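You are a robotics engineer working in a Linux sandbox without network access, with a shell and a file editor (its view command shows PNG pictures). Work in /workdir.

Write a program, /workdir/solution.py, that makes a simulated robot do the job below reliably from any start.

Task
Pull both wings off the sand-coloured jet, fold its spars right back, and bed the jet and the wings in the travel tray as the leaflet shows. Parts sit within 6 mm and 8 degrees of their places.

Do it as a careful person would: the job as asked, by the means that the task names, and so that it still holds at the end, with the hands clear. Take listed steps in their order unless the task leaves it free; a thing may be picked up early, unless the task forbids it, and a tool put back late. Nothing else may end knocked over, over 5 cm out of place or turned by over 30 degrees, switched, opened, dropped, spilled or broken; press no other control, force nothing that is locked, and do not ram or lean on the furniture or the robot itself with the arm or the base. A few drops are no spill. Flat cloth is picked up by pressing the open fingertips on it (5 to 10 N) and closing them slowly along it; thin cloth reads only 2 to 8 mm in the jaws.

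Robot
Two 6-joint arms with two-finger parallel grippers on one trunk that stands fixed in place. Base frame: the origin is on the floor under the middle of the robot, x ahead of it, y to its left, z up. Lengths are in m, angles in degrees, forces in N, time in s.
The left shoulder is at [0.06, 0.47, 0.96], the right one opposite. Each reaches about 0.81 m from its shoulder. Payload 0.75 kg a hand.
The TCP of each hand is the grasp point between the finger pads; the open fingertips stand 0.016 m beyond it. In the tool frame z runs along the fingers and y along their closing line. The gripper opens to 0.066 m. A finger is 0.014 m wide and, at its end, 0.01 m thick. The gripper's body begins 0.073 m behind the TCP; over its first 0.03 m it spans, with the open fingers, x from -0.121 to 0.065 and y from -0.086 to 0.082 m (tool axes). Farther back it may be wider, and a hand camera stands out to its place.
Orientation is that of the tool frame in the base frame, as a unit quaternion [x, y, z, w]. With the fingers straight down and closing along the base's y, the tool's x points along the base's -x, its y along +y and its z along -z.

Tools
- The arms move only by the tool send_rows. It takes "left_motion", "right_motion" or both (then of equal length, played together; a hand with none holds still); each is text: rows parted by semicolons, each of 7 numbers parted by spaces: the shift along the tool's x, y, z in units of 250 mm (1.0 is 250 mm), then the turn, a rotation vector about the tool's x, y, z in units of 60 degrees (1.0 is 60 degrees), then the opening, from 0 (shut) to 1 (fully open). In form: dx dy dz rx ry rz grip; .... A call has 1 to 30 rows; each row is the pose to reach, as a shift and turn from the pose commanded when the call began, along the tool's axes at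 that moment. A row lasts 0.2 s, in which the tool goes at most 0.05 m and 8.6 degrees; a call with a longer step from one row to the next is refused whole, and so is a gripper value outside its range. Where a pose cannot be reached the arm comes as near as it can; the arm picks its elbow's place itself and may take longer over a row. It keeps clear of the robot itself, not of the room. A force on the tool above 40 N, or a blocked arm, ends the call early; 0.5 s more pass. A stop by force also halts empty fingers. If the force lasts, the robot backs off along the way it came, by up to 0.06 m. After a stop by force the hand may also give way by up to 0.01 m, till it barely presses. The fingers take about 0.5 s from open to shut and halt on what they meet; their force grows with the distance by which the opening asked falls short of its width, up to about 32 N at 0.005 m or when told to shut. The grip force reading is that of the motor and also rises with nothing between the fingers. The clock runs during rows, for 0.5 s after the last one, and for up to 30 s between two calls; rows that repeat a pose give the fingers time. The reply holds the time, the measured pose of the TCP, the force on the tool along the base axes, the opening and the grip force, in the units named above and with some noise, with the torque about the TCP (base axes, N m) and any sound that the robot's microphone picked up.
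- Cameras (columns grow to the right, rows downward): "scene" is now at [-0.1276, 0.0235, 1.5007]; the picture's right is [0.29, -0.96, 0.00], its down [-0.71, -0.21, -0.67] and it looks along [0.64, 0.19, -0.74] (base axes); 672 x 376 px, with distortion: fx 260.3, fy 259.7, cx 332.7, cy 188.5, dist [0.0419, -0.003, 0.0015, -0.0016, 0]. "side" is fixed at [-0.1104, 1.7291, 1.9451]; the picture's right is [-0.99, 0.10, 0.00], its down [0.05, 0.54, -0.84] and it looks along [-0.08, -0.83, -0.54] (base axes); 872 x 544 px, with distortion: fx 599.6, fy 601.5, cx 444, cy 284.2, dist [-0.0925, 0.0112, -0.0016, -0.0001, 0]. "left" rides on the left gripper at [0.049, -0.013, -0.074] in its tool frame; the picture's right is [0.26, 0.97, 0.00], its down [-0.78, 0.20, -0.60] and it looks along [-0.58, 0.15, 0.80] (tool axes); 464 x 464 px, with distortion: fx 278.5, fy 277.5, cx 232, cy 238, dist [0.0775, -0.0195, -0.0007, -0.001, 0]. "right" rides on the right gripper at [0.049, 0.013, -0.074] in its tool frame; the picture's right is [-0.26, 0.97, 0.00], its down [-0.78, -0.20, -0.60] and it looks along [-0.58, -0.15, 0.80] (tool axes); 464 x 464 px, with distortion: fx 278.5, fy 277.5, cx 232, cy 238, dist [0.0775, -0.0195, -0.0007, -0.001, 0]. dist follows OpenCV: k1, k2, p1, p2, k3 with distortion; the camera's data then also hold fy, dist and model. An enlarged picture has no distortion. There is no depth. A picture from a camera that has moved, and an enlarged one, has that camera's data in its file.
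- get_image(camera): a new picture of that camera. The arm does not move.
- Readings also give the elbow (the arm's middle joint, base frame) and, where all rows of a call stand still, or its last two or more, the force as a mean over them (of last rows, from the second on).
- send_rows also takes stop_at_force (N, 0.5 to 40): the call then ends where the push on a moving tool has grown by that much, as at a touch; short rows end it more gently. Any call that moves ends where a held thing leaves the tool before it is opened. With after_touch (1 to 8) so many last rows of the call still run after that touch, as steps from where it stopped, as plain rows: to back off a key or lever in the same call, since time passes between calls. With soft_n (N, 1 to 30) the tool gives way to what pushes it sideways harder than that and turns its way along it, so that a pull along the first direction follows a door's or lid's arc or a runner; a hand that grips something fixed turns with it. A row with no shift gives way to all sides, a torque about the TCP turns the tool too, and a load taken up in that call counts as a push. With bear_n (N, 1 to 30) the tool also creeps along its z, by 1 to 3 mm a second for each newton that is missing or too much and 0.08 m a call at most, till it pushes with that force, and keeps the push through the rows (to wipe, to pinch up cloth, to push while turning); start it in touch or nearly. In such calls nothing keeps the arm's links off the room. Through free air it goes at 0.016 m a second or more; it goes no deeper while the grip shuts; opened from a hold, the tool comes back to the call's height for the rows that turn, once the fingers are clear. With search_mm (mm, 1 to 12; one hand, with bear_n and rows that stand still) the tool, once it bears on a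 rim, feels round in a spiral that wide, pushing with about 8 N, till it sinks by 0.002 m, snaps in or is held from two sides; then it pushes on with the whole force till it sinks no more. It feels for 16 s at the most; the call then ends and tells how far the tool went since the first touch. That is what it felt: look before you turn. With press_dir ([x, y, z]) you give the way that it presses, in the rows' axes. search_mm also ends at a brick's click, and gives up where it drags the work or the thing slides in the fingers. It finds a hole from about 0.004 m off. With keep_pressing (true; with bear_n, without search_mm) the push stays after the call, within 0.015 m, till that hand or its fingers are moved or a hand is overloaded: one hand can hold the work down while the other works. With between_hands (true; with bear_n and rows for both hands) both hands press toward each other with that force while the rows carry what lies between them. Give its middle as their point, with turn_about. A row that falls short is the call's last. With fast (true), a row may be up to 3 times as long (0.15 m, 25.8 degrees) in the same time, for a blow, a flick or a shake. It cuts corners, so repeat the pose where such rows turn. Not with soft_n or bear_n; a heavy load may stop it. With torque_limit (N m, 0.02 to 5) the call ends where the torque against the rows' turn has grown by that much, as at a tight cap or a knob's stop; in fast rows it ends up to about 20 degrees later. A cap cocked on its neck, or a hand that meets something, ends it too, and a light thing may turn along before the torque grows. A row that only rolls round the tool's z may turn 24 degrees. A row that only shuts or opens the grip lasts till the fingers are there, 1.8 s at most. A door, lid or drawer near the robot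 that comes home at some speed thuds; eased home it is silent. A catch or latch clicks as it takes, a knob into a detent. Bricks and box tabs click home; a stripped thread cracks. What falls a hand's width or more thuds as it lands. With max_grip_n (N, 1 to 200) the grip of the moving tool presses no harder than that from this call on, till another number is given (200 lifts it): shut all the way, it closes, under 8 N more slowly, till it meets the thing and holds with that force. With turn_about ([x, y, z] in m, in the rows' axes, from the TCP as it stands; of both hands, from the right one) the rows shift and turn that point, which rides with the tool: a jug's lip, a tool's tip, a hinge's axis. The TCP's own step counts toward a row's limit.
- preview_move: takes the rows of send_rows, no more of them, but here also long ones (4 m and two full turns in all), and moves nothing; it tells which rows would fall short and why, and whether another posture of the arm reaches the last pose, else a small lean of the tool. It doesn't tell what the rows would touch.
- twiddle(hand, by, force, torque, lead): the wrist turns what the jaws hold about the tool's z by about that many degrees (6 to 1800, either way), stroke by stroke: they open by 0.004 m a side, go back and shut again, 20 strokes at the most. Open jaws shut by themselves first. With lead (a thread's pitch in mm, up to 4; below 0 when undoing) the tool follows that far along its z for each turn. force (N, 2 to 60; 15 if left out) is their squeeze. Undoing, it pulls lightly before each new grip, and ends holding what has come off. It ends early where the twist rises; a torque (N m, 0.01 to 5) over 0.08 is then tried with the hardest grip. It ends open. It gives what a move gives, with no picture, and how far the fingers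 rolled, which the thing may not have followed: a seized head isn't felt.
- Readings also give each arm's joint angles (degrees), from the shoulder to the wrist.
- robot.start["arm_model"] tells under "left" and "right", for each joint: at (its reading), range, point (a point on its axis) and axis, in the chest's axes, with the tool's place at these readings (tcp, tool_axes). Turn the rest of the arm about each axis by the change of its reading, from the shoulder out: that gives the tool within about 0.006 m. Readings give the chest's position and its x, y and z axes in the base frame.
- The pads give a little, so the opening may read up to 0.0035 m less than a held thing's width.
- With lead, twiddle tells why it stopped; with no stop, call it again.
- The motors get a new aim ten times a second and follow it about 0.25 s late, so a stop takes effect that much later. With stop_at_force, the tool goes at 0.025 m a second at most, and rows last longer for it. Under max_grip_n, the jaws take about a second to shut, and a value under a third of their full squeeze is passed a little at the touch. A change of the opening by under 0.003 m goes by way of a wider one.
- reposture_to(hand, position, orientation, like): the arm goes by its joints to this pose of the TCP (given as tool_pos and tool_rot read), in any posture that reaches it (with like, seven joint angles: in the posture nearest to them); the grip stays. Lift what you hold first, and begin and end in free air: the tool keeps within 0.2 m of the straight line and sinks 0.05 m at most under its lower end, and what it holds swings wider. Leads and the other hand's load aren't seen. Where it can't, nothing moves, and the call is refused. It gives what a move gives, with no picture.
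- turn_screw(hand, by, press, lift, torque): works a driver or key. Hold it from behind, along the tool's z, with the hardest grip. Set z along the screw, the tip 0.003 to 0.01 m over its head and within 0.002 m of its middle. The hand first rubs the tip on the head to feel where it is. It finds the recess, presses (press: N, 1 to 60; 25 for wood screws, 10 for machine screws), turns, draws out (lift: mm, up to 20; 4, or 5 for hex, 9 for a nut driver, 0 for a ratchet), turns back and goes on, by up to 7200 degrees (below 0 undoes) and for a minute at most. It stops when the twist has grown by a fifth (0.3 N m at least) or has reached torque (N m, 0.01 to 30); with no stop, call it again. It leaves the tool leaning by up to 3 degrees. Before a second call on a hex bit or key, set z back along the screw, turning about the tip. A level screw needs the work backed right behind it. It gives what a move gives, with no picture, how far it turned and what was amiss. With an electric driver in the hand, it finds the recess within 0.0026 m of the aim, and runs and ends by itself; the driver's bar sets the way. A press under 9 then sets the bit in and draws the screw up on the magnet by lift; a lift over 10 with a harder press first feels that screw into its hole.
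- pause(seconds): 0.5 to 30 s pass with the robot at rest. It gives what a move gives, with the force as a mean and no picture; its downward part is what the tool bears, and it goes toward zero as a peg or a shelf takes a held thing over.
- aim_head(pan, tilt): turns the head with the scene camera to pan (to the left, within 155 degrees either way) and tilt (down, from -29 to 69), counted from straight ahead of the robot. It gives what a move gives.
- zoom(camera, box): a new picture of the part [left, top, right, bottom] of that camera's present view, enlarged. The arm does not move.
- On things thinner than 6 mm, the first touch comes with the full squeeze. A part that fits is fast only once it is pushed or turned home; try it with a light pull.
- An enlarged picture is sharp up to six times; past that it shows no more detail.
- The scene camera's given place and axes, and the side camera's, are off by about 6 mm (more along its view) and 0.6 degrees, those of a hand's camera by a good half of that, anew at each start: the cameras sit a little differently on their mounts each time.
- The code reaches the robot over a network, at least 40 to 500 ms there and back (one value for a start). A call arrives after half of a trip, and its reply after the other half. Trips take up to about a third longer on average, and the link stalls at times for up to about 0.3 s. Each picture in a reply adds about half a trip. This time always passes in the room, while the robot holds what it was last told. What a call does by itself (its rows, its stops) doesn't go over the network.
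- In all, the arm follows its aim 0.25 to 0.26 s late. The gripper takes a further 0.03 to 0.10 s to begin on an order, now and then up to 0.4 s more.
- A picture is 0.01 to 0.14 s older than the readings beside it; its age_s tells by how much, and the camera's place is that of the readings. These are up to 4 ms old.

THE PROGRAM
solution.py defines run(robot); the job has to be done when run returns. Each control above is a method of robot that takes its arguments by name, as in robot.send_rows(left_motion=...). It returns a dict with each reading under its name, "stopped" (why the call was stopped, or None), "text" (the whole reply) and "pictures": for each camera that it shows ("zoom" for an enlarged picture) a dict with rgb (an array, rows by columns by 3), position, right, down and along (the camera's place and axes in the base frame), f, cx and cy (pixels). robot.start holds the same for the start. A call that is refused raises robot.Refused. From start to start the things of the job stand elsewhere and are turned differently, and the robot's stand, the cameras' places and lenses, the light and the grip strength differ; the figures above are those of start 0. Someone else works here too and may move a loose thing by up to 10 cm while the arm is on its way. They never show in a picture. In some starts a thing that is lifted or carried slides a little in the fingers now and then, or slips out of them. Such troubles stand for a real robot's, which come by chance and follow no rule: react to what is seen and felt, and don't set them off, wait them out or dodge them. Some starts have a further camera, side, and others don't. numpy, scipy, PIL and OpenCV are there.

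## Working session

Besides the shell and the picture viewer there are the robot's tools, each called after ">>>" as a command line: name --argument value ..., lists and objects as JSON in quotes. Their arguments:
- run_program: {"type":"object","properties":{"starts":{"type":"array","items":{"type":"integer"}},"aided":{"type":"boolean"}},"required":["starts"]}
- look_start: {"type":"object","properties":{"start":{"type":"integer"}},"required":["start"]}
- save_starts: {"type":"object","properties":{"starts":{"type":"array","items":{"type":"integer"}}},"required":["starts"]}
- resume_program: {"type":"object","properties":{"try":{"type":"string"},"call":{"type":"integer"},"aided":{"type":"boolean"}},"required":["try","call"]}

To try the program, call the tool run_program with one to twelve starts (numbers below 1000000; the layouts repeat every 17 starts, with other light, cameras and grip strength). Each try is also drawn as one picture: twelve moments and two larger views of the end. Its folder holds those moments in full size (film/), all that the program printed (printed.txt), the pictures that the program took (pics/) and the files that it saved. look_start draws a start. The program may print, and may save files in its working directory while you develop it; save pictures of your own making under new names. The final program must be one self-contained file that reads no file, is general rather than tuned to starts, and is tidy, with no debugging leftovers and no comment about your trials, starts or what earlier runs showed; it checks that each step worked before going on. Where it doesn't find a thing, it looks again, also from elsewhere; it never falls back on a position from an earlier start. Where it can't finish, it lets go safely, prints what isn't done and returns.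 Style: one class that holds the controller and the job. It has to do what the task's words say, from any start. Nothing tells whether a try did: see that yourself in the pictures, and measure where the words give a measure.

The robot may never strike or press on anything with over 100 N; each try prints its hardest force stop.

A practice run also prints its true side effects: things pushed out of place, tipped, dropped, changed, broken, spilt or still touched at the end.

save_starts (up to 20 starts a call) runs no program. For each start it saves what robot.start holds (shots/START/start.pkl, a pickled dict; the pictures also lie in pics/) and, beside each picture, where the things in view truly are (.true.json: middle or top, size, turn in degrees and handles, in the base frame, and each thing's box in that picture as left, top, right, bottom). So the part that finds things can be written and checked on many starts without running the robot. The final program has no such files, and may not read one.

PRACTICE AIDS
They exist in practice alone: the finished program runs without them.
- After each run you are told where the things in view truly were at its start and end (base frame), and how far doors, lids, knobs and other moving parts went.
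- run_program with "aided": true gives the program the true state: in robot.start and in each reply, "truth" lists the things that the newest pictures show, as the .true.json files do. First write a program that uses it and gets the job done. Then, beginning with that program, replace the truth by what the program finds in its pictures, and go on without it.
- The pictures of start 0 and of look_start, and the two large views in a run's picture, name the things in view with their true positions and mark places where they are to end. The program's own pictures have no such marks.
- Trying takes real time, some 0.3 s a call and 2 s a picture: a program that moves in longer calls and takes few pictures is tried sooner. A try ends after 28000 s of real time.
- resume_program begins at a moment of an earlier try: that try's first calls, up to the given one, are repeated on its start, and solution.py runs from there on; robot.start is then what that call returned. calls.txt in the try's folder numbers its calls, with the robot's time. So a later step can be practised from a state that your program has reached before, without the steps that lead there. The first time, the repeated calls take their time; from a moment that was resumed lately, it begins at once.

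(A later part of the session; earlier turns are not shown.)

```bash
cd /workdir && wc -l src/*.py dev/expbase.py && cat build.sh && cat src/00_head.py src/10_models.py
```

```text
  249 src/00_head.py
  162 src/10_models.py
  240 src/20_vision.py
   68 src/30_grips.py
  173 src/40_robot.py
  168 src/50_look.py
  148 src/60_find.py
  177 src/70_plan.py
  203 src/80_skills.py
   76 src/90_job.py
   50 dev/expbase.py
 1714 total
#!/bin/sh
cd /workdir
if [ -n "$1" ]; then cat src/*.py dev/expbase.py dev/$1 > solution.py; else cat src/*.py > solution.py; fi
python3 -c "compile(open('solution.py').read(),'s','exec')"
"""Pack the model jet: wings off, spars back, jet and wings into the travel tray.

Lengths are in millimetres and poses are 4 x 4 matrices. The working frame is the board's: its
origin lies in the middle of the cutting mat, x points away from the robot, y to its left, z up.
Every picture is registered to the mat's grid and the tray, which also calibrates the arm that
took it. The parts are found and followed by matching their outlines in these pictures.
"""
from collections import Counter
from contextlib import suppress
from functools import lru_cache, partial
from itertools import product
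from types import SimpleNamespace as Record

import cv2
import numpy as np
from scipy.ndimage import gaussian_filter1d
from scipy.spatial import ConvexHull, cKDTree
from scipy.spatial.transform import Rotation

UP = np.array([0.0, 0.0, 1.0])
MOST_STEPS = 24


# ---------------------------------------------------------------- poses

def shift(x=0.0, y=0.0, z=0.0):
    pose = np.eye(4)
    pose[:3, 3] = x, y, z
    return pose


def turn(axis, degrees):
    pose = np.eye(4)
    i, j = {"x": (1, 2), "y": (2, 0), "z": (0, 1)}[axis]
    pose[i, i] = pose[j, j] = np.cos(np.radians(degrees))
    pose[j, i] = np.sin(np.radians(degrees))
    pose[i, j] = -pose[j, i]
    return pose


def frame(axes, origin):
    pose = np.eye(4)
    pose[:3, :3], pose[:3, 3] = axes, origin
    return pose


def inverse(pose):
    return frame(pose[:3, :3].T, -pose[:3, 3] @ pose[:3, :3])


def place(pose, points):
    return np.asarray(points, float) @ pose[:3, :3].T + pose[:3, 3]


def unit(vectors):
    return vectors / (np.linalg.norm(vectors, axis=-1, keepdims=True) + 1e-12)


def nudge(pose, step):
    """Shift a pose by step[:3] and turn it about its own origin by step[3:] (degrees)."""
    spin = Rotation.from_rotvec(step[3:], degrees=True).as_matrix()
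    return frame(spin @ pose[:3, :3], pose[:3, 3] + step[:3])


def gap(start, goal):
    """The step that nudges start onto goal."""
    spin = Rotation.from_matrix(goal[:3, :3] @ start[:3, :3].T).as_rotvec(degrees=True)
    return np.r_[goal[:3, 3] - start[:3, 3], spin]


def apart(start, goal):
    """Distance and angle between two poses."""
    return np.linalg.norm(gap(start, goal).reshape(2, 3), axis=1)


def heading(pose):
    return np.degrees(np.arctan2(pose[1, 0], pose[0, 0]))


def levelled(pose):
    return shift(*pose[:3, 3]) @ turn("z", heading(pose))


def lean(pose):
    """How far a pose's z axis is from the vertical."""
    return np.degrees(np.arccos(min(1.0, abs(pose[2, 2]))))


# ---------------------------------------------------------------- the arms

UPPER_ARM, FOREARM, WRIST, ELBOW_SET = 305.94, 300.0, 200.0, 11.31
JOINT_LOW = np.array([-120, -90, 26, -110, 8, -168])
JOINT_HIGH = np.array([120, 66, 165, 110, 122, 168])
FULL_OPENING, FINGERTIP = 66.0, 16.0
DOWN = turn("y", 180)

# By how much friction holds each joint back from its command, turning back and turning onward.
JOINT_LAG = np.array([[-0.15, -1.8, -0.75, -0.12, -0.1, -0.15], [0.13, -0.25, -0.1, 0.15, 0.2, 0.15]])
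JOINT_CLOSE = np.array([0.04, 0.05, 0.07, 0.15, 0.12, 0.2])

# Spread of an arm's unknown errors: its foot's pose, joint zeros, tool shift and joint slack.
ARM_SPREAD = np.r_[8, 8, 8, 0.3, 0.3, 0.7, 0.7, 1, 1.2, 3, 3, 3, 3, 2, 2,
                   0.12, 0.2, 0.2, 0.4, 0.4, 0.4]


def forward(joints):
    """The tool's pose, seen from the shoulder."""
    waist, shoulder, elbow, roll, pitch, twist = joints
    return (turn("z", waist) @ turn("y", shoulder + ELBOW_SET) @ shift(z=UPPER_ARM)
            @ turn("y", elbow - ELBOW_SET) @ shift(z=FOREARM)
            @ turn("z", roll) @ turn("y", pitch) @ turn("z", twist) @ shift(z=WRIST))


def backward(poses):
    """The joints for tool poses seen from the shoulder; out of reach, the arm is stretched."""
    x, y, z = np.moveaxis(poses[..., :3, 3] - WRIST * poses[..., :3, 2], -1, 0)
    bend = np.arccos(np.clip((x * x + y * y + z * z - UPPER_ARM ** 2 - FOREARM ** 2)
                             / (2 * UPPER_ARM * FOREARM), -1, 1))
    rise = np.arctan2(np.hypot(x, y), z) - np.arctan2(FOREARM * np.sin(bend),
                                                      UPPER_ARM + FOREARM * np.cos(bend))
    waist = np.arctan2(y, x)
    along = np.stack([np.cos(waist) * np.sin(rise + bend), np.sin(waist) * np.sin(rise + bend),
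                      np.cos(rise + bend)], -1)
    across = np.stack([-np.sin(waist), np.cos(waist), 0 * waist], -1)
    rest = np.stack([np.cross(across, along), across, along], -2) @ poses[..., :3, :3]
    joints = [waist, rise, bend, np.arctan2(rest[..., 1, 2], rest[..., 0, 2]),
              np.arccos(np.clip(rest[..., 2, 2], -1, 1)), np.arctan2(rest[..., 2, 1], -rest[..., 2, 0])]
    return np.degrees(np.stack(joints, -1)) + [0, -ELBOW_SET, ELBOW_SET, 0, 0, 0]


def tool_at(tips, along, closing):
    """The tool's pose from its fingertips' place, the fingers' direction and their closing line."""
    along = unit(along)
    closing = unit(closing - along * (closing @ along))
    return frame(np.c_[np.cross(closing, along), closing, along], tips - FINGERTIP * along)


def slanted(bearing, angle):
    """The direction that leans by an angle from the vertical toward a bearing."""
    return (turn("z", bearing) @ turn("y", angle))[:3, 2]


# ---------------------------------------------------------------- shapes

def edges(chain, channel, spacing=5.0, closed=False, inside=None, facing=None):
    """Samples along a chain of edges. The channel is brighter on the chain's left, seen from
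    above, or on the side of the point inside; with facing, the chain shows from that side only."""
    chain = np.array(list(chain) + list(chain[:1]) * closed, float)
    points, tangents = [], []
    for start, end in zip(chain[:-1], chain[1:]):
        count = max(1, round(np.linalg.norm(end - start) / spacing))
        points.append(start + np.outer((np.arange(count) + 0.5) / count, end - start))
        tangents.append(np.tile(unit(end - start), (count, 1)))
    points, tangents = np.vstack(points), np.vstack(tangents)
    inward = np.cross(UP, tangents) if inside is None else unit(np.array(inside) - points)
    return Record(channel=channel, points=points, tangents=tangents, inward=inward,
                  facing=np.zeros_like(points) + (0 if facing is None else facing))


def merged(groups):
    """Join edge samples into one group for each channel."""
    return [Record(channel=channel, **{key: np.vstack([vars(group)[key] for group in groups
                                                       if group.channel == channel])
                                       for key in ("points", "tangents", "inward", "facing")})
            for channel in sorted({group.channel for group in groups})]


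def moved(pose, groups):
    axes = pose[:3, :3].T
    return [Record(channel=group.channel, points=place(pose, group.points),
                   tangents=group.tangents @ axes, inward=group.inward @ axes,
                   facing=group.facing @ axes) for group in groups]


def solid(corners):
    """A convex solid: its corners, its face planes and points spread over its skin."""
    corners = np.array(corners, float)
    hull = ConvexHull(corners)
    skin = []
    for triangle in corners[hull.simplices]:
        count = int(np.linalg.norm(triangle - np.roll(triangle, 1, 0), axis=1).max() / 4) + 1
        a, b = np.triu_indices(count + 1)
        skin.append(np.c_[a, b - a, count - b] @ triangle / count)
    skin = np.vstack(skin)
    skin = skin[np.unique(np.round(skin / 3.5), axis=0, return_index=True)[1]]
    return Record(corners=corners, planes=np.unique(hull.equations.round(4), axis=0),
                  skin=np.vstack([skin, corners]))


def prism(outline, bottom, top):
    return solid([(x, y, z) for x, y in outline for z in (bottom, top)])


def block(xs, ys, zs):
    return solid(list(product(xs, ys, zs)))


def rectangle(xs, ys, z):
    return [(xs[0], ys[0], z), (xs[1], ys[0], z), (xs[1], ys[1], z), (xs[0], ys[1], z)]


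def depth(solids, points):
    """How far points lie outside the nearest of some solids (below zero: inside)."""
    return np.min([(points @ each.planes[:, :3].T + each.planes[:, 3]).max(-1)
                   for each in solids], axis=0)


def hidden(solids, points, eye, margin):
    """Which points the solids, grown by the margin, hide from the eye."""
    result = np.zeros(len(points), bool)
    rays = eye - points
    start = 7.0 / np.linalg.norm(rays, axis=1)
    for each in solids:
        height = points @ each.planes[:, :3].T + each.planes[:, 3] - margin
        slope = rays @ each.planes[:, :3].T + 1e-9
        crossing = -height / slope
        enter = np.where(slope < 0, crossing, -np.inf).max(1)
        leave = np.where(slope > 0, crossing, np.inf).min(1)
        result |= np.maximum(enter, start) < np.minimum(leave, 1)
    return result


MIRROR = np.diag([-1.0, 1, 1, 1])


def carried(pose, solids):
    """Solids moved or mirrored by a pose."""
    return [Record(corners=place(pose, each.corners), skin=place(pose, each.skin),
                   planes=each.planes @ inverse(pose)) for each in solids]


def both_sides(solids):
    return solids + carried(MIRROR, solids)


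def skin_of(pose, solids):
    return place(pose, np.vstack([each.skin for each in solids]))



def clearance(pose, solids, points):
    """How far some solids at a pose stay from the points, up to 30 mm."""
    local = place(inverse(pose), points)
    least = 30.0
    for each in solids:
        near = ((local > each.corners.min(0) - least) & (local < each.corners.max(0) + least)).all(1)
        if near.any():
            least = min(least, depth([each], local[near]).min())
    return least

# The cutting mat.
MAT, MAT_COLOUR = np.array([168.0, 428.0]), np.array([79.0, 89.0, 104.0])
MAT_EDGES = [edges(rectangle((-168, 168), (-428, 428), 0)[::-1], "warm", 8, closed=True)]
GRID = merged([edges([(x, -410, 0), (x, 410, 0)], "line", 12) for x in [*range(-150, 151, 20), 162]]
              + [edges([(-150, y, 0), (150, y, 0)], "line", 12)
                 for y in [*range(-410, 411, 20), -422, 422]])

# The tray, about its middle on the mat. The jet's nose and the wings' tips point along its y.
TRAY, TRAY_ON_MAT = np.array([123.0, 205.0]), shift(-20, -215)
TRAY_FLOOR, TRAY_RIM, BED_HEIGHT = 7.0, 27.0, 18.0
BED_OUTLINE = [(98, 66.8), (103.3, 197.6), (77.6, 183.1), (37, 80), (77.8, 64.9)]
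TRAY_WALLS = ([block((-123, 123), (end * 201, end * 205), (0, TRAY_RIM)) for end in (-1, 1)]
              + both_sides([block((119, 123), (-205, 205), (0, TRAY_RIM))]))
TRAY_SOLIDS = TRAY_WALLS + both_sides(
    [block((32, 108), (88, 96.5), (0, BED_HEIGHT)), block((60, 110), (159, 167.5), (0, BED_HEIGHT))]
    + [block((x - 3, x + 3), (y - 3, y + 3), (0, 25)) for x, y in
       ((35.5, 92.3), (104.8, 92.3), (63.2, 163.2), (106.9, 163.2), (60.7, 67))])
TRAY_SPACE = [block((-123, 123), (-205, 205), (0, TRAY_RIM))]
JET_BED = shift(z=TRAY_FLOOR)
WING_BEDS = {side: shift(side * 70.4, 131.2, BED_HEIGHT + 2.5) @ turn("z", side * 90)
             for side in (-1, 1)}

# The room behind the tray, where the leaflet stands.
LEAFLET_SPACE = [solid([(x, y, z) for y in (-420, 90) for x, z in
                        ((205, -10), (270, 275), (420, 275), (420, -10))])]


def tray_edges():
    def on_floor(outline):
        return [(x, y, 6.5) for x, y in outline]
    half = [edges(on_floor(BED_OUTLINE), "light", 4, closed=True),
            edges(on_floor([(118.7, 200), (118.7, -200)]), "warm", 6, facing=(-1, 0, 0)),
            edges(on_floor([(0, 200), (118, 200)]), "warm", 6, facing=(0, -1, 0)),
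            edges(on_floor([(118, -201), (0, -201)]), "warm", 6, facing=(0, 1, 0)),
            edges([(119, 202.8, 25.7), (0, 202.8, 25.7)], "warm", 6, facing=(0, -1, 0)),
            edges(rectangle((39.5, 61.5), (-74, -39.4), 13.5), "light", 5, closed=True),
            edges([(0, 74, 13.5), (12.7, 74, 13.5), (12.7, 100.5, 13.5), (0, 100.5, 13.5)], "light", 5)]
    return merged(half + moved(MIRROR, half))


TRAY_EDGES = tray_edges()

# The jet, about the middle of its footprint: x to starboard, y forward.
DECK = [(23.8, -80.7, 51.5), (46.1, -67.8, 51.8), (52.6, -59.3, 52.4), (68.5, -19.1, 49.5),
        (35.7, 58.8, 47.8), (15.9, 58.8, 48.6)]
TAILPLANE = [(x, y, 37.3) for x, y in ((47.7, -166.5), (55.1, -180.8), (102.1, -189), (111, -181.6),
                                       (108.7, -173), (49, -106.1))]
JET_PATCHES = [[(10.7, 45.5, 58.6), (0, 45.4, 61)], [(39.3, -113.3, 46.1), (27.4, -84.8, 47.5)],
               [(9.1, -182.3, 40.1), (17.1, -155.5, 43)],
               [(18.8, 1, 53), (28.6, 1, 53), (28.6, -9.7, 53), (18.8, -9.7, 53), (18.8, 1, 53)],
               [(21.3, 45.7, 50.7), (28.1, 45.7, 50.7), (28.1, 26, 52.1), (21.3, 26, 52.1),
                (21.3, 45.7, 50.7)]]
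JET_SEAMS = [[(42.3, -20, 53), (42.3, -62, 52.7)], [(23.2, -38, 53.3), (23.2, -76, 52.5)],
             [(24, -37, 52.8), (57, -37.8, 52.2)], [(24, -55.9, 52.8), (50, -55.8, 52.2)],
             [(0, -95.1, 49.8), (26, -95.1, 49)]]
JET_SOLIDS = (
    [solid([(side * x, y, z) for side in (-1, 1) for x, y, top in DECK[1:5] for z in (42, top + 1)]),
     solid([(side * x, y, z) for side in (-1, 1) for x, y, z in
            ((46, -165, 20), (46, -165, 40), (46, -60, 47), (14, -60, 54), (40, -60, 20),
             (35, 50, 22), (35, 50, 45), (9, -186, 40), (9, -186, 36))]),
     solid([(side * x, y, z) for side in (-1, 1) for x, y, z in
            ((6, -55, 53), (15, 47, 52), (8, 47, 64), (6, 85, 69), (6, 118, 65), (15, 125, 45),
             (15, 47, 35), (10, 47, 28), (10, 125, 28), (8, 160, 44), (8, 160, 30), (1, 190, 33))]),
     block((-5, 5), (80, 94), (0, 30))]
    + both_sides([solid([(x, y, z + rise) for x, y, z in TAILPLANE for rise in (-1.5, 1.5)]),
                  solid([(x + side, y, z) for side in (-2, 2) for x, y, z in
                         ((28.4, -108, 50), (28, -170, 44), (35, -190, 100), (35, -168, 100))]),
                  block((46, 55), (-68, -48), (0, 40))]))


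def jet_edges():
    half = ([edges(chain, "warm", 4) for chain in (DECK, TAILPLANE, *JET_PATCHES)]
            + [edges(seam, "seam", 5) for seam in JET_SEAMS])
    return merged(half + moved(MIRROR, half))


JET_EDGES = jet_edges()
JET_PLAN = [(rectangle((-75, 75), (-100, 190), 0), -0.4)] + [
    (place(mirror, outline), 1) for mirror in (np.eye(4), MIRROR)
    for outline in ([(0, -185, 0), (22, -160, 0), *DECK, (0, 45, 0)], TAILPLANE)]

# The starboard fin's root, and the starboard spar about its pivot; it folds clockwise.
FIN = shift(28.4, 0, 50) @ turn("y", 7.5)
WHEELS = [(0, 87, 0), (-50.5, -57, 0), (50.5, -57, 0)]
SPAR_PIVOT, SPAR_FOLD = (56.0, -43.0, 47.0), 48.0
SPAR = [(2, -10.9), (59.8, -20.1), (63.2, -4.1), (8, 11.1)]
SPAR_TOUCH, SPAR_FRONT = (50.0, -0.5, 0.0), np.array([0.265, 0.964, 0.0])
SPAR_SOLIDS = [prism(SPAR, -2, 2)]
SPAR_EDGES = [edges([(x, y, 1.3) for x, y in SPAR], "light", 3)]

# The starboard wing, about its middle, in the jet's axes. Its edges are sharp, its top is
# sand-coloured with dark seams, and its underside is plain grey.
WING = [(-66.6, -27.3), (67.8, -32.6), (58.8, -12.7), (51.1, -6.9), (-51.8, 33.3), (-67.0, -9.0)]
WING_SEAMS = [[(-50, 25.5), (49.6, -11)], [(-62, -12.1), (57, -22.7)], [(-55, -4.2), (-38, -5.3)],
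              [(-31.8, -8), (-31.8, -26)], [(-15.4, -9), (-16, -17)], [(8, -14), (8.7, -28)],
              [(49.8, -12), (52.3, -27)]]
WING_SOLIDS = [solid([(x, y, 0) for x, y in WING]
                     + [(0.9 * x, 0.6 * y - 3, z) for x, y in WING for z in (-2.5, 2.5)])]
WING_EDGES = merged(
    [edges([(x, y, 0) for x, y in WING], channel, 4, True, (0, -10, 0), (0, 0, face))
     for channel, face in (("warm", 1), ("light", -1))]
    + [edges([(x, y, 1.2) for x, y in seam], "seam", 4, facing=UP) for seam in WING_SEAMS])
WING_FACE = np.array([(x, y, 0) for x, y in product(range(-64, 65, 5), range(-32, 33, 5))
                      if cv2.pointPolygonTest(np.float32(WING), (x, y), True) > 2], float)
WING_SWEEP, WING_ON_MAT, WING_ON_SPAR = 11.7, 2.5, shift(64, -13)
SIDES = {-1: "port", 1: "starboard"}


def handed(side):
    """Makes a starboard part into that of the given side."""
    return MIRROR if side < 0 else np.eye(4)


def spar_frame(side, angle):
    return handed(side) @ shift(*SPAR_PIVOT) @ turn("z", -angle)


def new_tray(pose):
    return Record(name="tray", pose=pose, solids=TRAY_SOLIDS, edges=TRAY_EDGES)


def new_jet(pose, spars):
    solids = [each for side in SIDES for each in carried(spar_frame(side, spars[side]), SPAR_SOLIDS)]
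    return Record(name="jet", pose=pose, spars=spars, solids=JET_SOLIDS + solids, edges=JET_EDGES)


def new_wing(side, pose):
    return Record(name=SIDES[side] + " wing", side=side, pose=pose,
                  solids=carried(handed(side), WING_SOLIDS), edges=moved(handed(side), WING_EDGES))


# The hand, in the tool's frame.
FINGER = [solid([(x, y, z) for z, back, front, thickness in
                 ((FINGERTIP, -7, 7, 9), (-50, -32, 26, 30), (-73, -32, 26, 30))
                 for x in (back, front) for y in (0, thickness)])]
HAND_BODY = [block((-30, 22), (-86, 86), (-73, -99)), block((-45, 30), (-38, 38), (-99, -215)),
             block((-121, -45), (-24, 24), (-93, -138))]
HAND_CAMERA = [block((22, 65), (-30, -2), (-68, -100))]


@lru_cache(maxsize=None)
def hand_solids(side, opening):
    """The two fingers, then the rest of the left (side 1) or the right hand."""
    across = np.diag([1.0, -1, 1, 1])
    finger = carried(shift(y=opening / 2), FINGER)
    return (finger + carried(across, finger) + HAND_BODY
            + (HAND_CAMERA if side > 0 else carried(across, HAND_CAMERA)))


def finger_edges(opening):
    """The fingers' outline as the hand's camera sees it, in the tool's frame."""
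    groups = []
    for side in (-1, 1):
        def at(x, y, z):
            return x, side * (opening / 2 + y), z
        inside = at(0, 6, -5)
        groups += [edges([at(3.5, 0, 16), at(-3.5, 0, 16)], "dark", 1.5, inside=inside),
                   edges([at(-5.6, 0.2, 14), at(-18.5, 3.8, -22)], "dark", 3, inside=inside),
                   edges([at(5.3, 2.9, 13.7), at(10.6, 14.4, -12.5)], "dark", 3, inside=inside)]
    return merged(groups)
```

```bash
cd /workdir && cat src/20_vision.py src/30_grips.py
```

```text
# ---------------------------------------------------------------- pictures

def read_view(picture):
    """A picture with its lens and its camera's reported pose."""
    left, _, right = np.linalg.svd(np.array([picture[key] for key in ("right", "down", "along")]).T)
    return Record(rgb=picture["rgb"].astype(np.float32), screens=[],
                  size=np.array(picture["rgb"].shape[1::-1]),
                  pose=frame(left @ right, 1000 * np.array(picture["position"])),
                  focus=np.array([picture["f"], picture.get("fy", picture["f"])]),
                  middle=np.array([picture["cx"], picture["cy"]]),
                  bend=np.array(picture.get("dist", [0.0] * 5), float))


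def colour_gains(view):
    """The gains that give the mat its own colour, or None where too little of it shows."""
    points = plan_points((0, 210), (160, 210), 0, 8).reshape(-1, 3)
    colours = sample(cv2.blur(view.rgb, (3, 3)), project(view, points[shown(view, points)]))
    colours = colours[colours.min(1) > 45]
    if len(colours) < 300:
        return None
    blueness = colours[:, 2] / colours[:, 0]
    return MAT_COLOUR / np.median(colours[blueness > np.percentile(blueness, 95) - 0.2], axis=0)


def develop(view, gains):
    """Work out the channels in which edges and colours are looked for."""
    rgb = view.rgb * np.float32(gains)
    red, green, blue = cv2.split(rgb)
    soft = cv2.GaussianBlur(green, (0, 0), 1.0)
    floor, roof = (cv2.morphologyEx(soft, kind, np.ones((9, 9)))
                   for kind in (cv2.MORPH_OPEN, cv2.MORPH_CLOSE))
    view.yellow = cv2.GaussianBlur((green - blue) / (green + blue + 20), (0, 0), 1.5)
    mat = cv2.dilate(cv2.morphologyEx(view.yellow, cv2.MORPH_OPEN, np.ones((5, 5))),
                     np.ones((5, 5))) < -0.038
    view.sand = np.clip((view.yellow - 0.058) / 0.02, -1, 1)
    view.grey = np.clip(np.minimum((0.022 - view.yellow) / 0.012, (floor - 125) / 25), -1, 1)
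    view.line = np.minimum(1.5 * (soft - floor) / (floor + 15), 0.8) * mat
    view.seam = np.minimum(0.8 * (roof - soft) / (roof + 15), 0.15) * (view.yellow > 0.03)
    view.light, view.dark = green / 150, -np.log(rgb.mean(2) + 8) / 2
    view.warm = ((red + green) / 2 - blue) / 70


def project(view, points):
    local = place(inverse(view.pose), points)
    x, y = np.moveaxis(local[..., :2] / np.maximum(local[..., 2:], 1.0), -1, 0)
    k1, k2, p1, p2, _ = view.bend
    r2 = np.minimum(x * x + y * y, 2.2)
    grow = 1 + k1 * r2 + k2 * r2 * r2
    return np.stack([x * grow + 2 * p1 * x * y + p2 * (r2 + 2 * x * x),
                     y * grow + 2 * p2 * x * y + p1 * (r2 + 2 * y * y)], -1) * view.focus + view.middle


def rays(view, pixels):
    flat = (np.reshape(pixels, (-1, 1, 2)) - view.middle) / view.focus
    flat = cv2.undistortPoints(flat, np.eye(3), view.bend)[:, 0]
    return unit(np.c_[flat, np.ones(len(flat))] @ view.pose[:3, :3].T)


def sample(image, pixels):
    flat = pixels.reshape(-1, 2).astype(np.float32)
    padded = np.pad(flat, ((0, 1000 - len(flat) % 1000), (0, 0))).reshape(-1, 1000, 2)
    values = cv2.remap(image, padded, None, cv2.INTER_LINEAR)
    return values.reshape(-1, *image.shape[2:])[:len(flat)].reshape(pixels.shape[:-1] + image.shape[2:])


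def plan_points(middle, half, height, cell):
    """A square raster of points at one height; its columns run along x and its rows along y."""
    xs, ys = (np.arange(-reach, reach + 1e-6, cell) + centre for centre, reach in zip(middle, half))
    return np.stack([*np.meshgrid(xs, ys), np.full((len(ys), len(xs)), float(height))], -1)


def shown(view, points, screens=(), margin=1.5):
    """Which points are in the picture and behind none of the screens, given as (pose, solids)."""
    pixels = project(view, points)
    seen = ((pixels > 3) & (pixels < view.size - 4)).all(1)
    seen &= (points - view.pose[:3, 3]) @ view.pose[:3, 2] > 20
    for pose, solids in [*view.screens, *screens]:
        into = inverse(pose)
        seen[seen] = ~hidden(solids, place(into, points[seen]), place(into, view.pose[:3, 3]), margin)
    return seen


def visible(view, groups, pose, screens=(), margin=1.5, backdrops=(), within=np.inf):
    """The samples of a model at this pose that the view shows, in the model's frame. An
    outline does not show against the backdrops, which are as light as the model."""
    result, eye = [], view.pose[:3, 3]
    for group, there in zip(groups, moved(pose, groups)):
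        keep = ((eye - there.points) * there.facing).sum(1) >= 0
        keep &= np.linalg.norm(eye - there.points, axis=1) < within
        if keep.any():
            keep[keep] = shown(view, there.points[keep], screens, margin)
        if backdrops and group.channel != "seam":
            keep[keep] = shown(view, 2 * there.points[keep] - eye, backdrops, margin)
        if keep.any():
            result.append(Record(channel=group.channel, **{
                key: vars(group)[key][keep] for key in ("points", "tangents", "inward", "facing")}))
    return result


def unscreened(view, screens):
    """The picture's mask: one where none of the screens shows, and zero elsewhere."""
    mask = np.ones(view.size[::-1], np.float32)
    for pose, solids in [*view.screens, *screens]:
        for each in solids:
            points = place(pose, each.skin[::len(each.skin) // 300 + 1])
            points = np.vstack([points, place(pose, each.corners)])
            points = points[(points - view.pose[:3, 3]) @ view.pose[:3, 2] > 15]
            if len(points) > 2:
                cv2.fillConvexPoly(mask, cv2.convexHull(project(view, points).astype(np.int32)), 0)
    return cv2.erode(mask, np.ones((7, 7)))


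def match(view, group, reach):
    """Look across each edge sample, up to reach (mm), for its edge in the picture. Gives the
    planes through the camera in which the edges lie, their strengths and the mm in a pixel."""
    pixels = project(view, group.points)
    along = unit(project(view, group.points + group.tangents) - pixels)
    across = along[:, ::-1] * (-1, 1)
    sideways = ((project(view, group.points + group.inward) - pixels) * across).sum(1)
    across *= np.where(sideways < 0, -1, 1)[:, None]
    grain = (group.points - view.pose[:3, 3]) @ view.pose[:3, 2] / view.focus[0]
    limit = np.maximum(reach / grain, 2.0)
    if group.channel == "line":
        limit = np.minimum(limit, 9 * np.abs(sideways))
    steps = np.arange(-np.ceil(limit.max()) - 2, np.ceil(limit.max()) + 2.1, 0.5)
    line = pixels[:, None] + across[:, None] * steps[:, None]
    profile = sum(sample(vars(view)[group.channel], line + along[:, None] * k) for k in (-1.5, 0, 1.5))
    if group.channel in ("line", "seam"):
        answer = gaussian_filter1d(profile, 1, axis=1) * (np.abs(sideways) > 0.4)[:, None]
    else:
        answer = gaussian_filter1d(profile, 2, axis=1, order=1) * 3
    peaks = (answer >= np.roll(answer, 1, 1)) & (answer > np.roll(answer, -1, 1))
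    nearness = 1 - 0.5 * (steps / limit[:, None]) ** 2
    worth = np.minimum(answer, 0.6 + 0.2 * answer) * peaks * nearness * (nearness > 0.5)
    best = np.clip(worth.argmax(1), 1, len(steps) - 2)
    before, peak, after = (answer[np.arange(len(best)), best + k] for k in (-1, 0, 1))
    offset = steps[best] + np.clip(0.25 * (after - before) / (2 * peak - before - after + 1e-9), -1, 1)
    found = pixels + across * offset[:, None]
    planes = unit(np.cross(rays(view, found), rays(view, found + along)))
    return planes, np.clip((peak - 0.1) / 0.2, 0, 1) * (worth.max(1) > 0), grain


def align(pose, sightings, prior, spread, reaches):
    """Fit a model's pose to its visible edges in some views, given as (view, samples) pairs.
    Gives the pose, what the pictures tell of it (an information matrix) and each sample's fit."""
    belief = np.linalg.inv(spread)
    told, support = np.zeros((6, 6)), np.zeros(0)
    for reach in reaches:
        found = [(own.points, np.broadcast_to(view.pose[:3, 3], own.points.shape),
                  *match(view, there, reach))
                 for view, groups in sightings for own, there in zip(groups, moved(pose, groups))]
        if not found:
            break
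        points, eyes, planes, strength, grain = (np.concatenate(column) for column in zip(*found))
        noise = np.hypot(0.5, 0.6 * grain)
        for _ in range(4):
            there = place(pose, points)
            miss = ((there - eyes) * planes).sum(1)
            slopes = np.c_[planes, np.radians(np.cross(there - pose[:3, 3], planes))]
            weight = strength / (1 + (miss / np.maximum(reach / 3, noise)) ** 2) ** 2
            weight = weight / noise ** 2 * min(0.5, 40 / (strength.sum() + 1))
            told = (slopes * weight[:, None]).T @ slopes
            pull = slopes.T @ (weight * miss) + belief @ gap(prior, pose)
            pose = nudge(pose, -np.linalg.solve(told + belief, pull))
        support = strength * np.exp(-0.5 * (miss / (1.5 * noise)) ** 2)
    return Record(pose=pose, told=told, support=support,
                  score=support.mean() if len(support) else 0.0)


def grid_turn(view):
    """The turn of a camera (a rotation vector) that makes the lines on the mat square."""
    ends = cv2.createLineSegmentDetector().detect(view.rgb[..., 1].astype(np.uint8))[0]
    ends = np.zeros((0, 2, 2)) if ends is None else ends.reshape(-1, 2, 2).astype(float)
    length = np.linalg.norm(ends[:, 0] - ends[:, 1], axis=1)
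    keep = (length > 12) & (sample(view.yellow, ends.mean(1)) < -0.025) if len(ends) else []
    if np.sum(keep) < 15:
        return None
    planes = unit(np.cross(rays(view, ends[keep, 0]), rays(view, ends[keep, 1])))
    length = length[keep]
    trials = Rotation.from_rotvec(list(product(np.arange(-10, 10.1), repeat=3)), degrees=True)
    miss = np.abs(trials.as_matrix()[:, :2] @ planes.T).min(1)
    best = trials[int((np.exp(-0.5 * (miss / 0.015) ** 2) @ length).argmax())]
    for _ in range(8):
        turned = best.apply(planes)
        axes = np.eye(3)[np.abs(turned[:, :2]).argmin(1)]
        miss, slopes = (turned * axes).sum(1), np.cross(turned, axes)
        weighted = slopes.T * length * np.exp(-0.5 * (miss / 0.01) ** 2)
        best = Rotation.from_rotvec(-np.linalg.solve(weighted @ slopes + 0.1 * np.eye(3),
                                                     weighted @ miss)) * best
    return best.as_rotvec(degrees=True)


def paint(shapes, half, cell, ground=0.0):
    """A plan of some outlines, each given with its value, about the origin."""
    plan = np.full((2 * int(half[1] / cell) + 1, 2 * int(half[0] / cell) + 1), ground, np.float32)
    for outline, value in shapes:
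        corners = np.array(outline, float)[:, :2] / cell + np.array(plan.shape[::-1]) // 2
        cv2.fillPoly(plan, [np.round(corners * 16).astype(np.int32)], value, shift=4)
    return plan


def search(evidence, shapes, height, count, angles=range(0, 360, 6)):
    """Level poses at one height where some outlines best cover the evidence in some views,
    given as (view, picture) pairs. Gives (score, pose) pairs, the best first."""
    middle, half, cell = np.array([20, 20]), np.array([380, 600]), 4
    points = plan_points(middle, half, height, cell)
    plan = sum(sample(picture, project(view, points)) for view, picture in evidence)
    reach = max(np.linalg.norm(np.array(outline)[:, :2], axis=1).max() for outline, _ in shapes) + cell
    found = []
    for angle in angles:
        pattern = paint([(place(turn("z", angle), outline), value) for outline, value in shapes],
                        (reach, reach), cell)
        _, score, _, corner = cv2.minMaxLoc(cv2.matchTemplate(plan, pattern, cv2.TM_CCORR))
        spot = middle - half + cell * (np.array(corner) + len(pattern) // 2)
        found.append((score, shift(*spot, height) @ turn("z", angle)))
    best = []
    for score, pose in sorted(found, key=lambda pair: -pair[0]):
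        if len(best) < count and all((apart(pose, other) > (15, 13)).any() for _, other in best):
            best.append((score, pose))
    return best


def find_board(view):
    """The board's rough pose in a wide view whose camera is given in the robot's base frame."""
    middle, half, cell = np.array([520, 0]), np.array([420, 720]), 6
    shapes = [(rectangle((-168, 168), (-428, 428), 0), -0.35),
              (rectangle((-143, 103), (-420, -10), 0), 0.5),
              (rectangle((-133, 93), (-410, -20), 0), -0.1)]
    best = (-1.0, None)
    for height in range(640, 861, 10):
        plan = sample(np.clip(view.warm, -0.4, 0.4), project(view, plan_points(middle, half, height, cell)))
        for angle in range(-12, 13, 3):
            pattern = paint([(place(turn("z", angle), outline), value) for outline, value in shapes],
                            MAT + 30, cell, 0.3)
            _, score, _, corner = cv2.minMaxLoc(cv2.matchTemplate(plan, pattern, cv2.TM_CCOEFF_NORMED))
            spot = middle - half + cell * (np.array(corner) + np.array(pattern.shape[::-1]) // 2)
            best = max(best, (score, shift(*spot, height) @ turn("z", angle)), key=lambda pair: pair[0])
    return best



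# ---------------------------------------------------------------- grips and resting places

def wing_grips(side, face, bite, stations=(-30, -20, -8, 5, 22)):
    """Grips across a wing's chord, coming at its top (face 1) or its underside. The fingertips go
    by the bite past its edges, at a station along its span, and the hand is pitched to its root."""
    span, chord = (handed(side) @ turn("z", -WING_SWEEP))[:3, :2].T
    grips = []
    for station, pitch, way in product(stations, (-30, -15, 0, 10, 18, 25, 33, 40, 47), (-1, 1)):
        sine, cosine = np.sin(np.radians(pitch)), np.cos(np.radians(pitch))
        tips = place(handed(side), (station, -8.5 - 0.21 * station, face * (5 * abs(sine) - bite)))
        width = 43.3 - 0.467 * station
        grips.append(Record(key=(side, station, pitch, way), width=width, force=20.0,
                            pose=tool_at(tips, sine * span - face * cosine * UP, way * chord),
                            opening=min(FULL_OPENING, width + 16),
                            cost=(pitch / (40 if pitch > 0 else 22)) ** 2 + ((station + 8) / 35) ** 2))
    return grips


def fin_grips():
    """Grips low on the jet's fins. They bear its weight best with the hand pitched to the tail."""
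    grips = []
    for side, way, (pitch, y, z, cost) in product(SIDES, (-1, 1), (
            (-20, -158, -2, 2.5), (0, -148, -4, 1.5), (20, -142, -3, 0.8), (35, -137, -2, 0),
            (45, -136, -1, 0.1))):
        fin = handed(side) @ FIN
        along = fin[:3, :3] @ -slanted(-90, pitch)
        grips.append(Record(key=(0, side, pitch, way), width=2.2, force=200.0, opening=26.0,
                            pose=tool_at(place(fin, (0, y, z)), along, way * side * fin[:3, 0]),
                            cost=cost + (way < 0)))
    return grips


def spots_on_mat(feet, height):
    """Level poses all over the mat at which some feet stand on it."""
    poses = np.array([shift(x, y, height) @ turn("z", angle) for x, y, angle in
                      product(range(-160, 141, 20), range(0, 401, 20), range(0, 360, 15))])
    return poses[(np.abs(spread_over(poses, feet)[..., :2]) < MAT - 8).all((1, 2))]


def spread_over(poses, points):
    """The points of a thing at each of many poses."""
    return np.asarray(points, float) @ poses[:, :3, :3].transpose(0, 2, 1) + poses[:, None, :3, 3]


def fingertips(pose, opening):
    return place(pose, rectangle((-5, 5), (-opening / 2 - 7, opening / 2 + 7), FINGERTIP))


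def corners_of(thing):
    return np.vstack([each.corners for each in thing.solids])


def cheapest_chain(cost, final):
    """The cheapest chain of (option, spot) pairs, picking and putting by turns, from spot 0 to a
    spot with a final cost. The cost of each option at each spot is given; each leg adds its own."""
    values = [final]
    for _ in range(3):
        onward = (cost + values[-1]).min(1, keepdims=True)
        values.append(np.minimum(final, (cost + onward).min(0) + 2.5))
    chain, spot = [], 0
    while np.isfinite(values[-1][spot]) and values.pop()[spot] < final[spot]:
        option = int((cost[:, spot] + (cost + values[-1]).min(1)).argmin())
        chain.append((option, spot))
        spot = int((cost[option] + values[-1]).argmin())
        chain.append((option, spot))
    return chain
```

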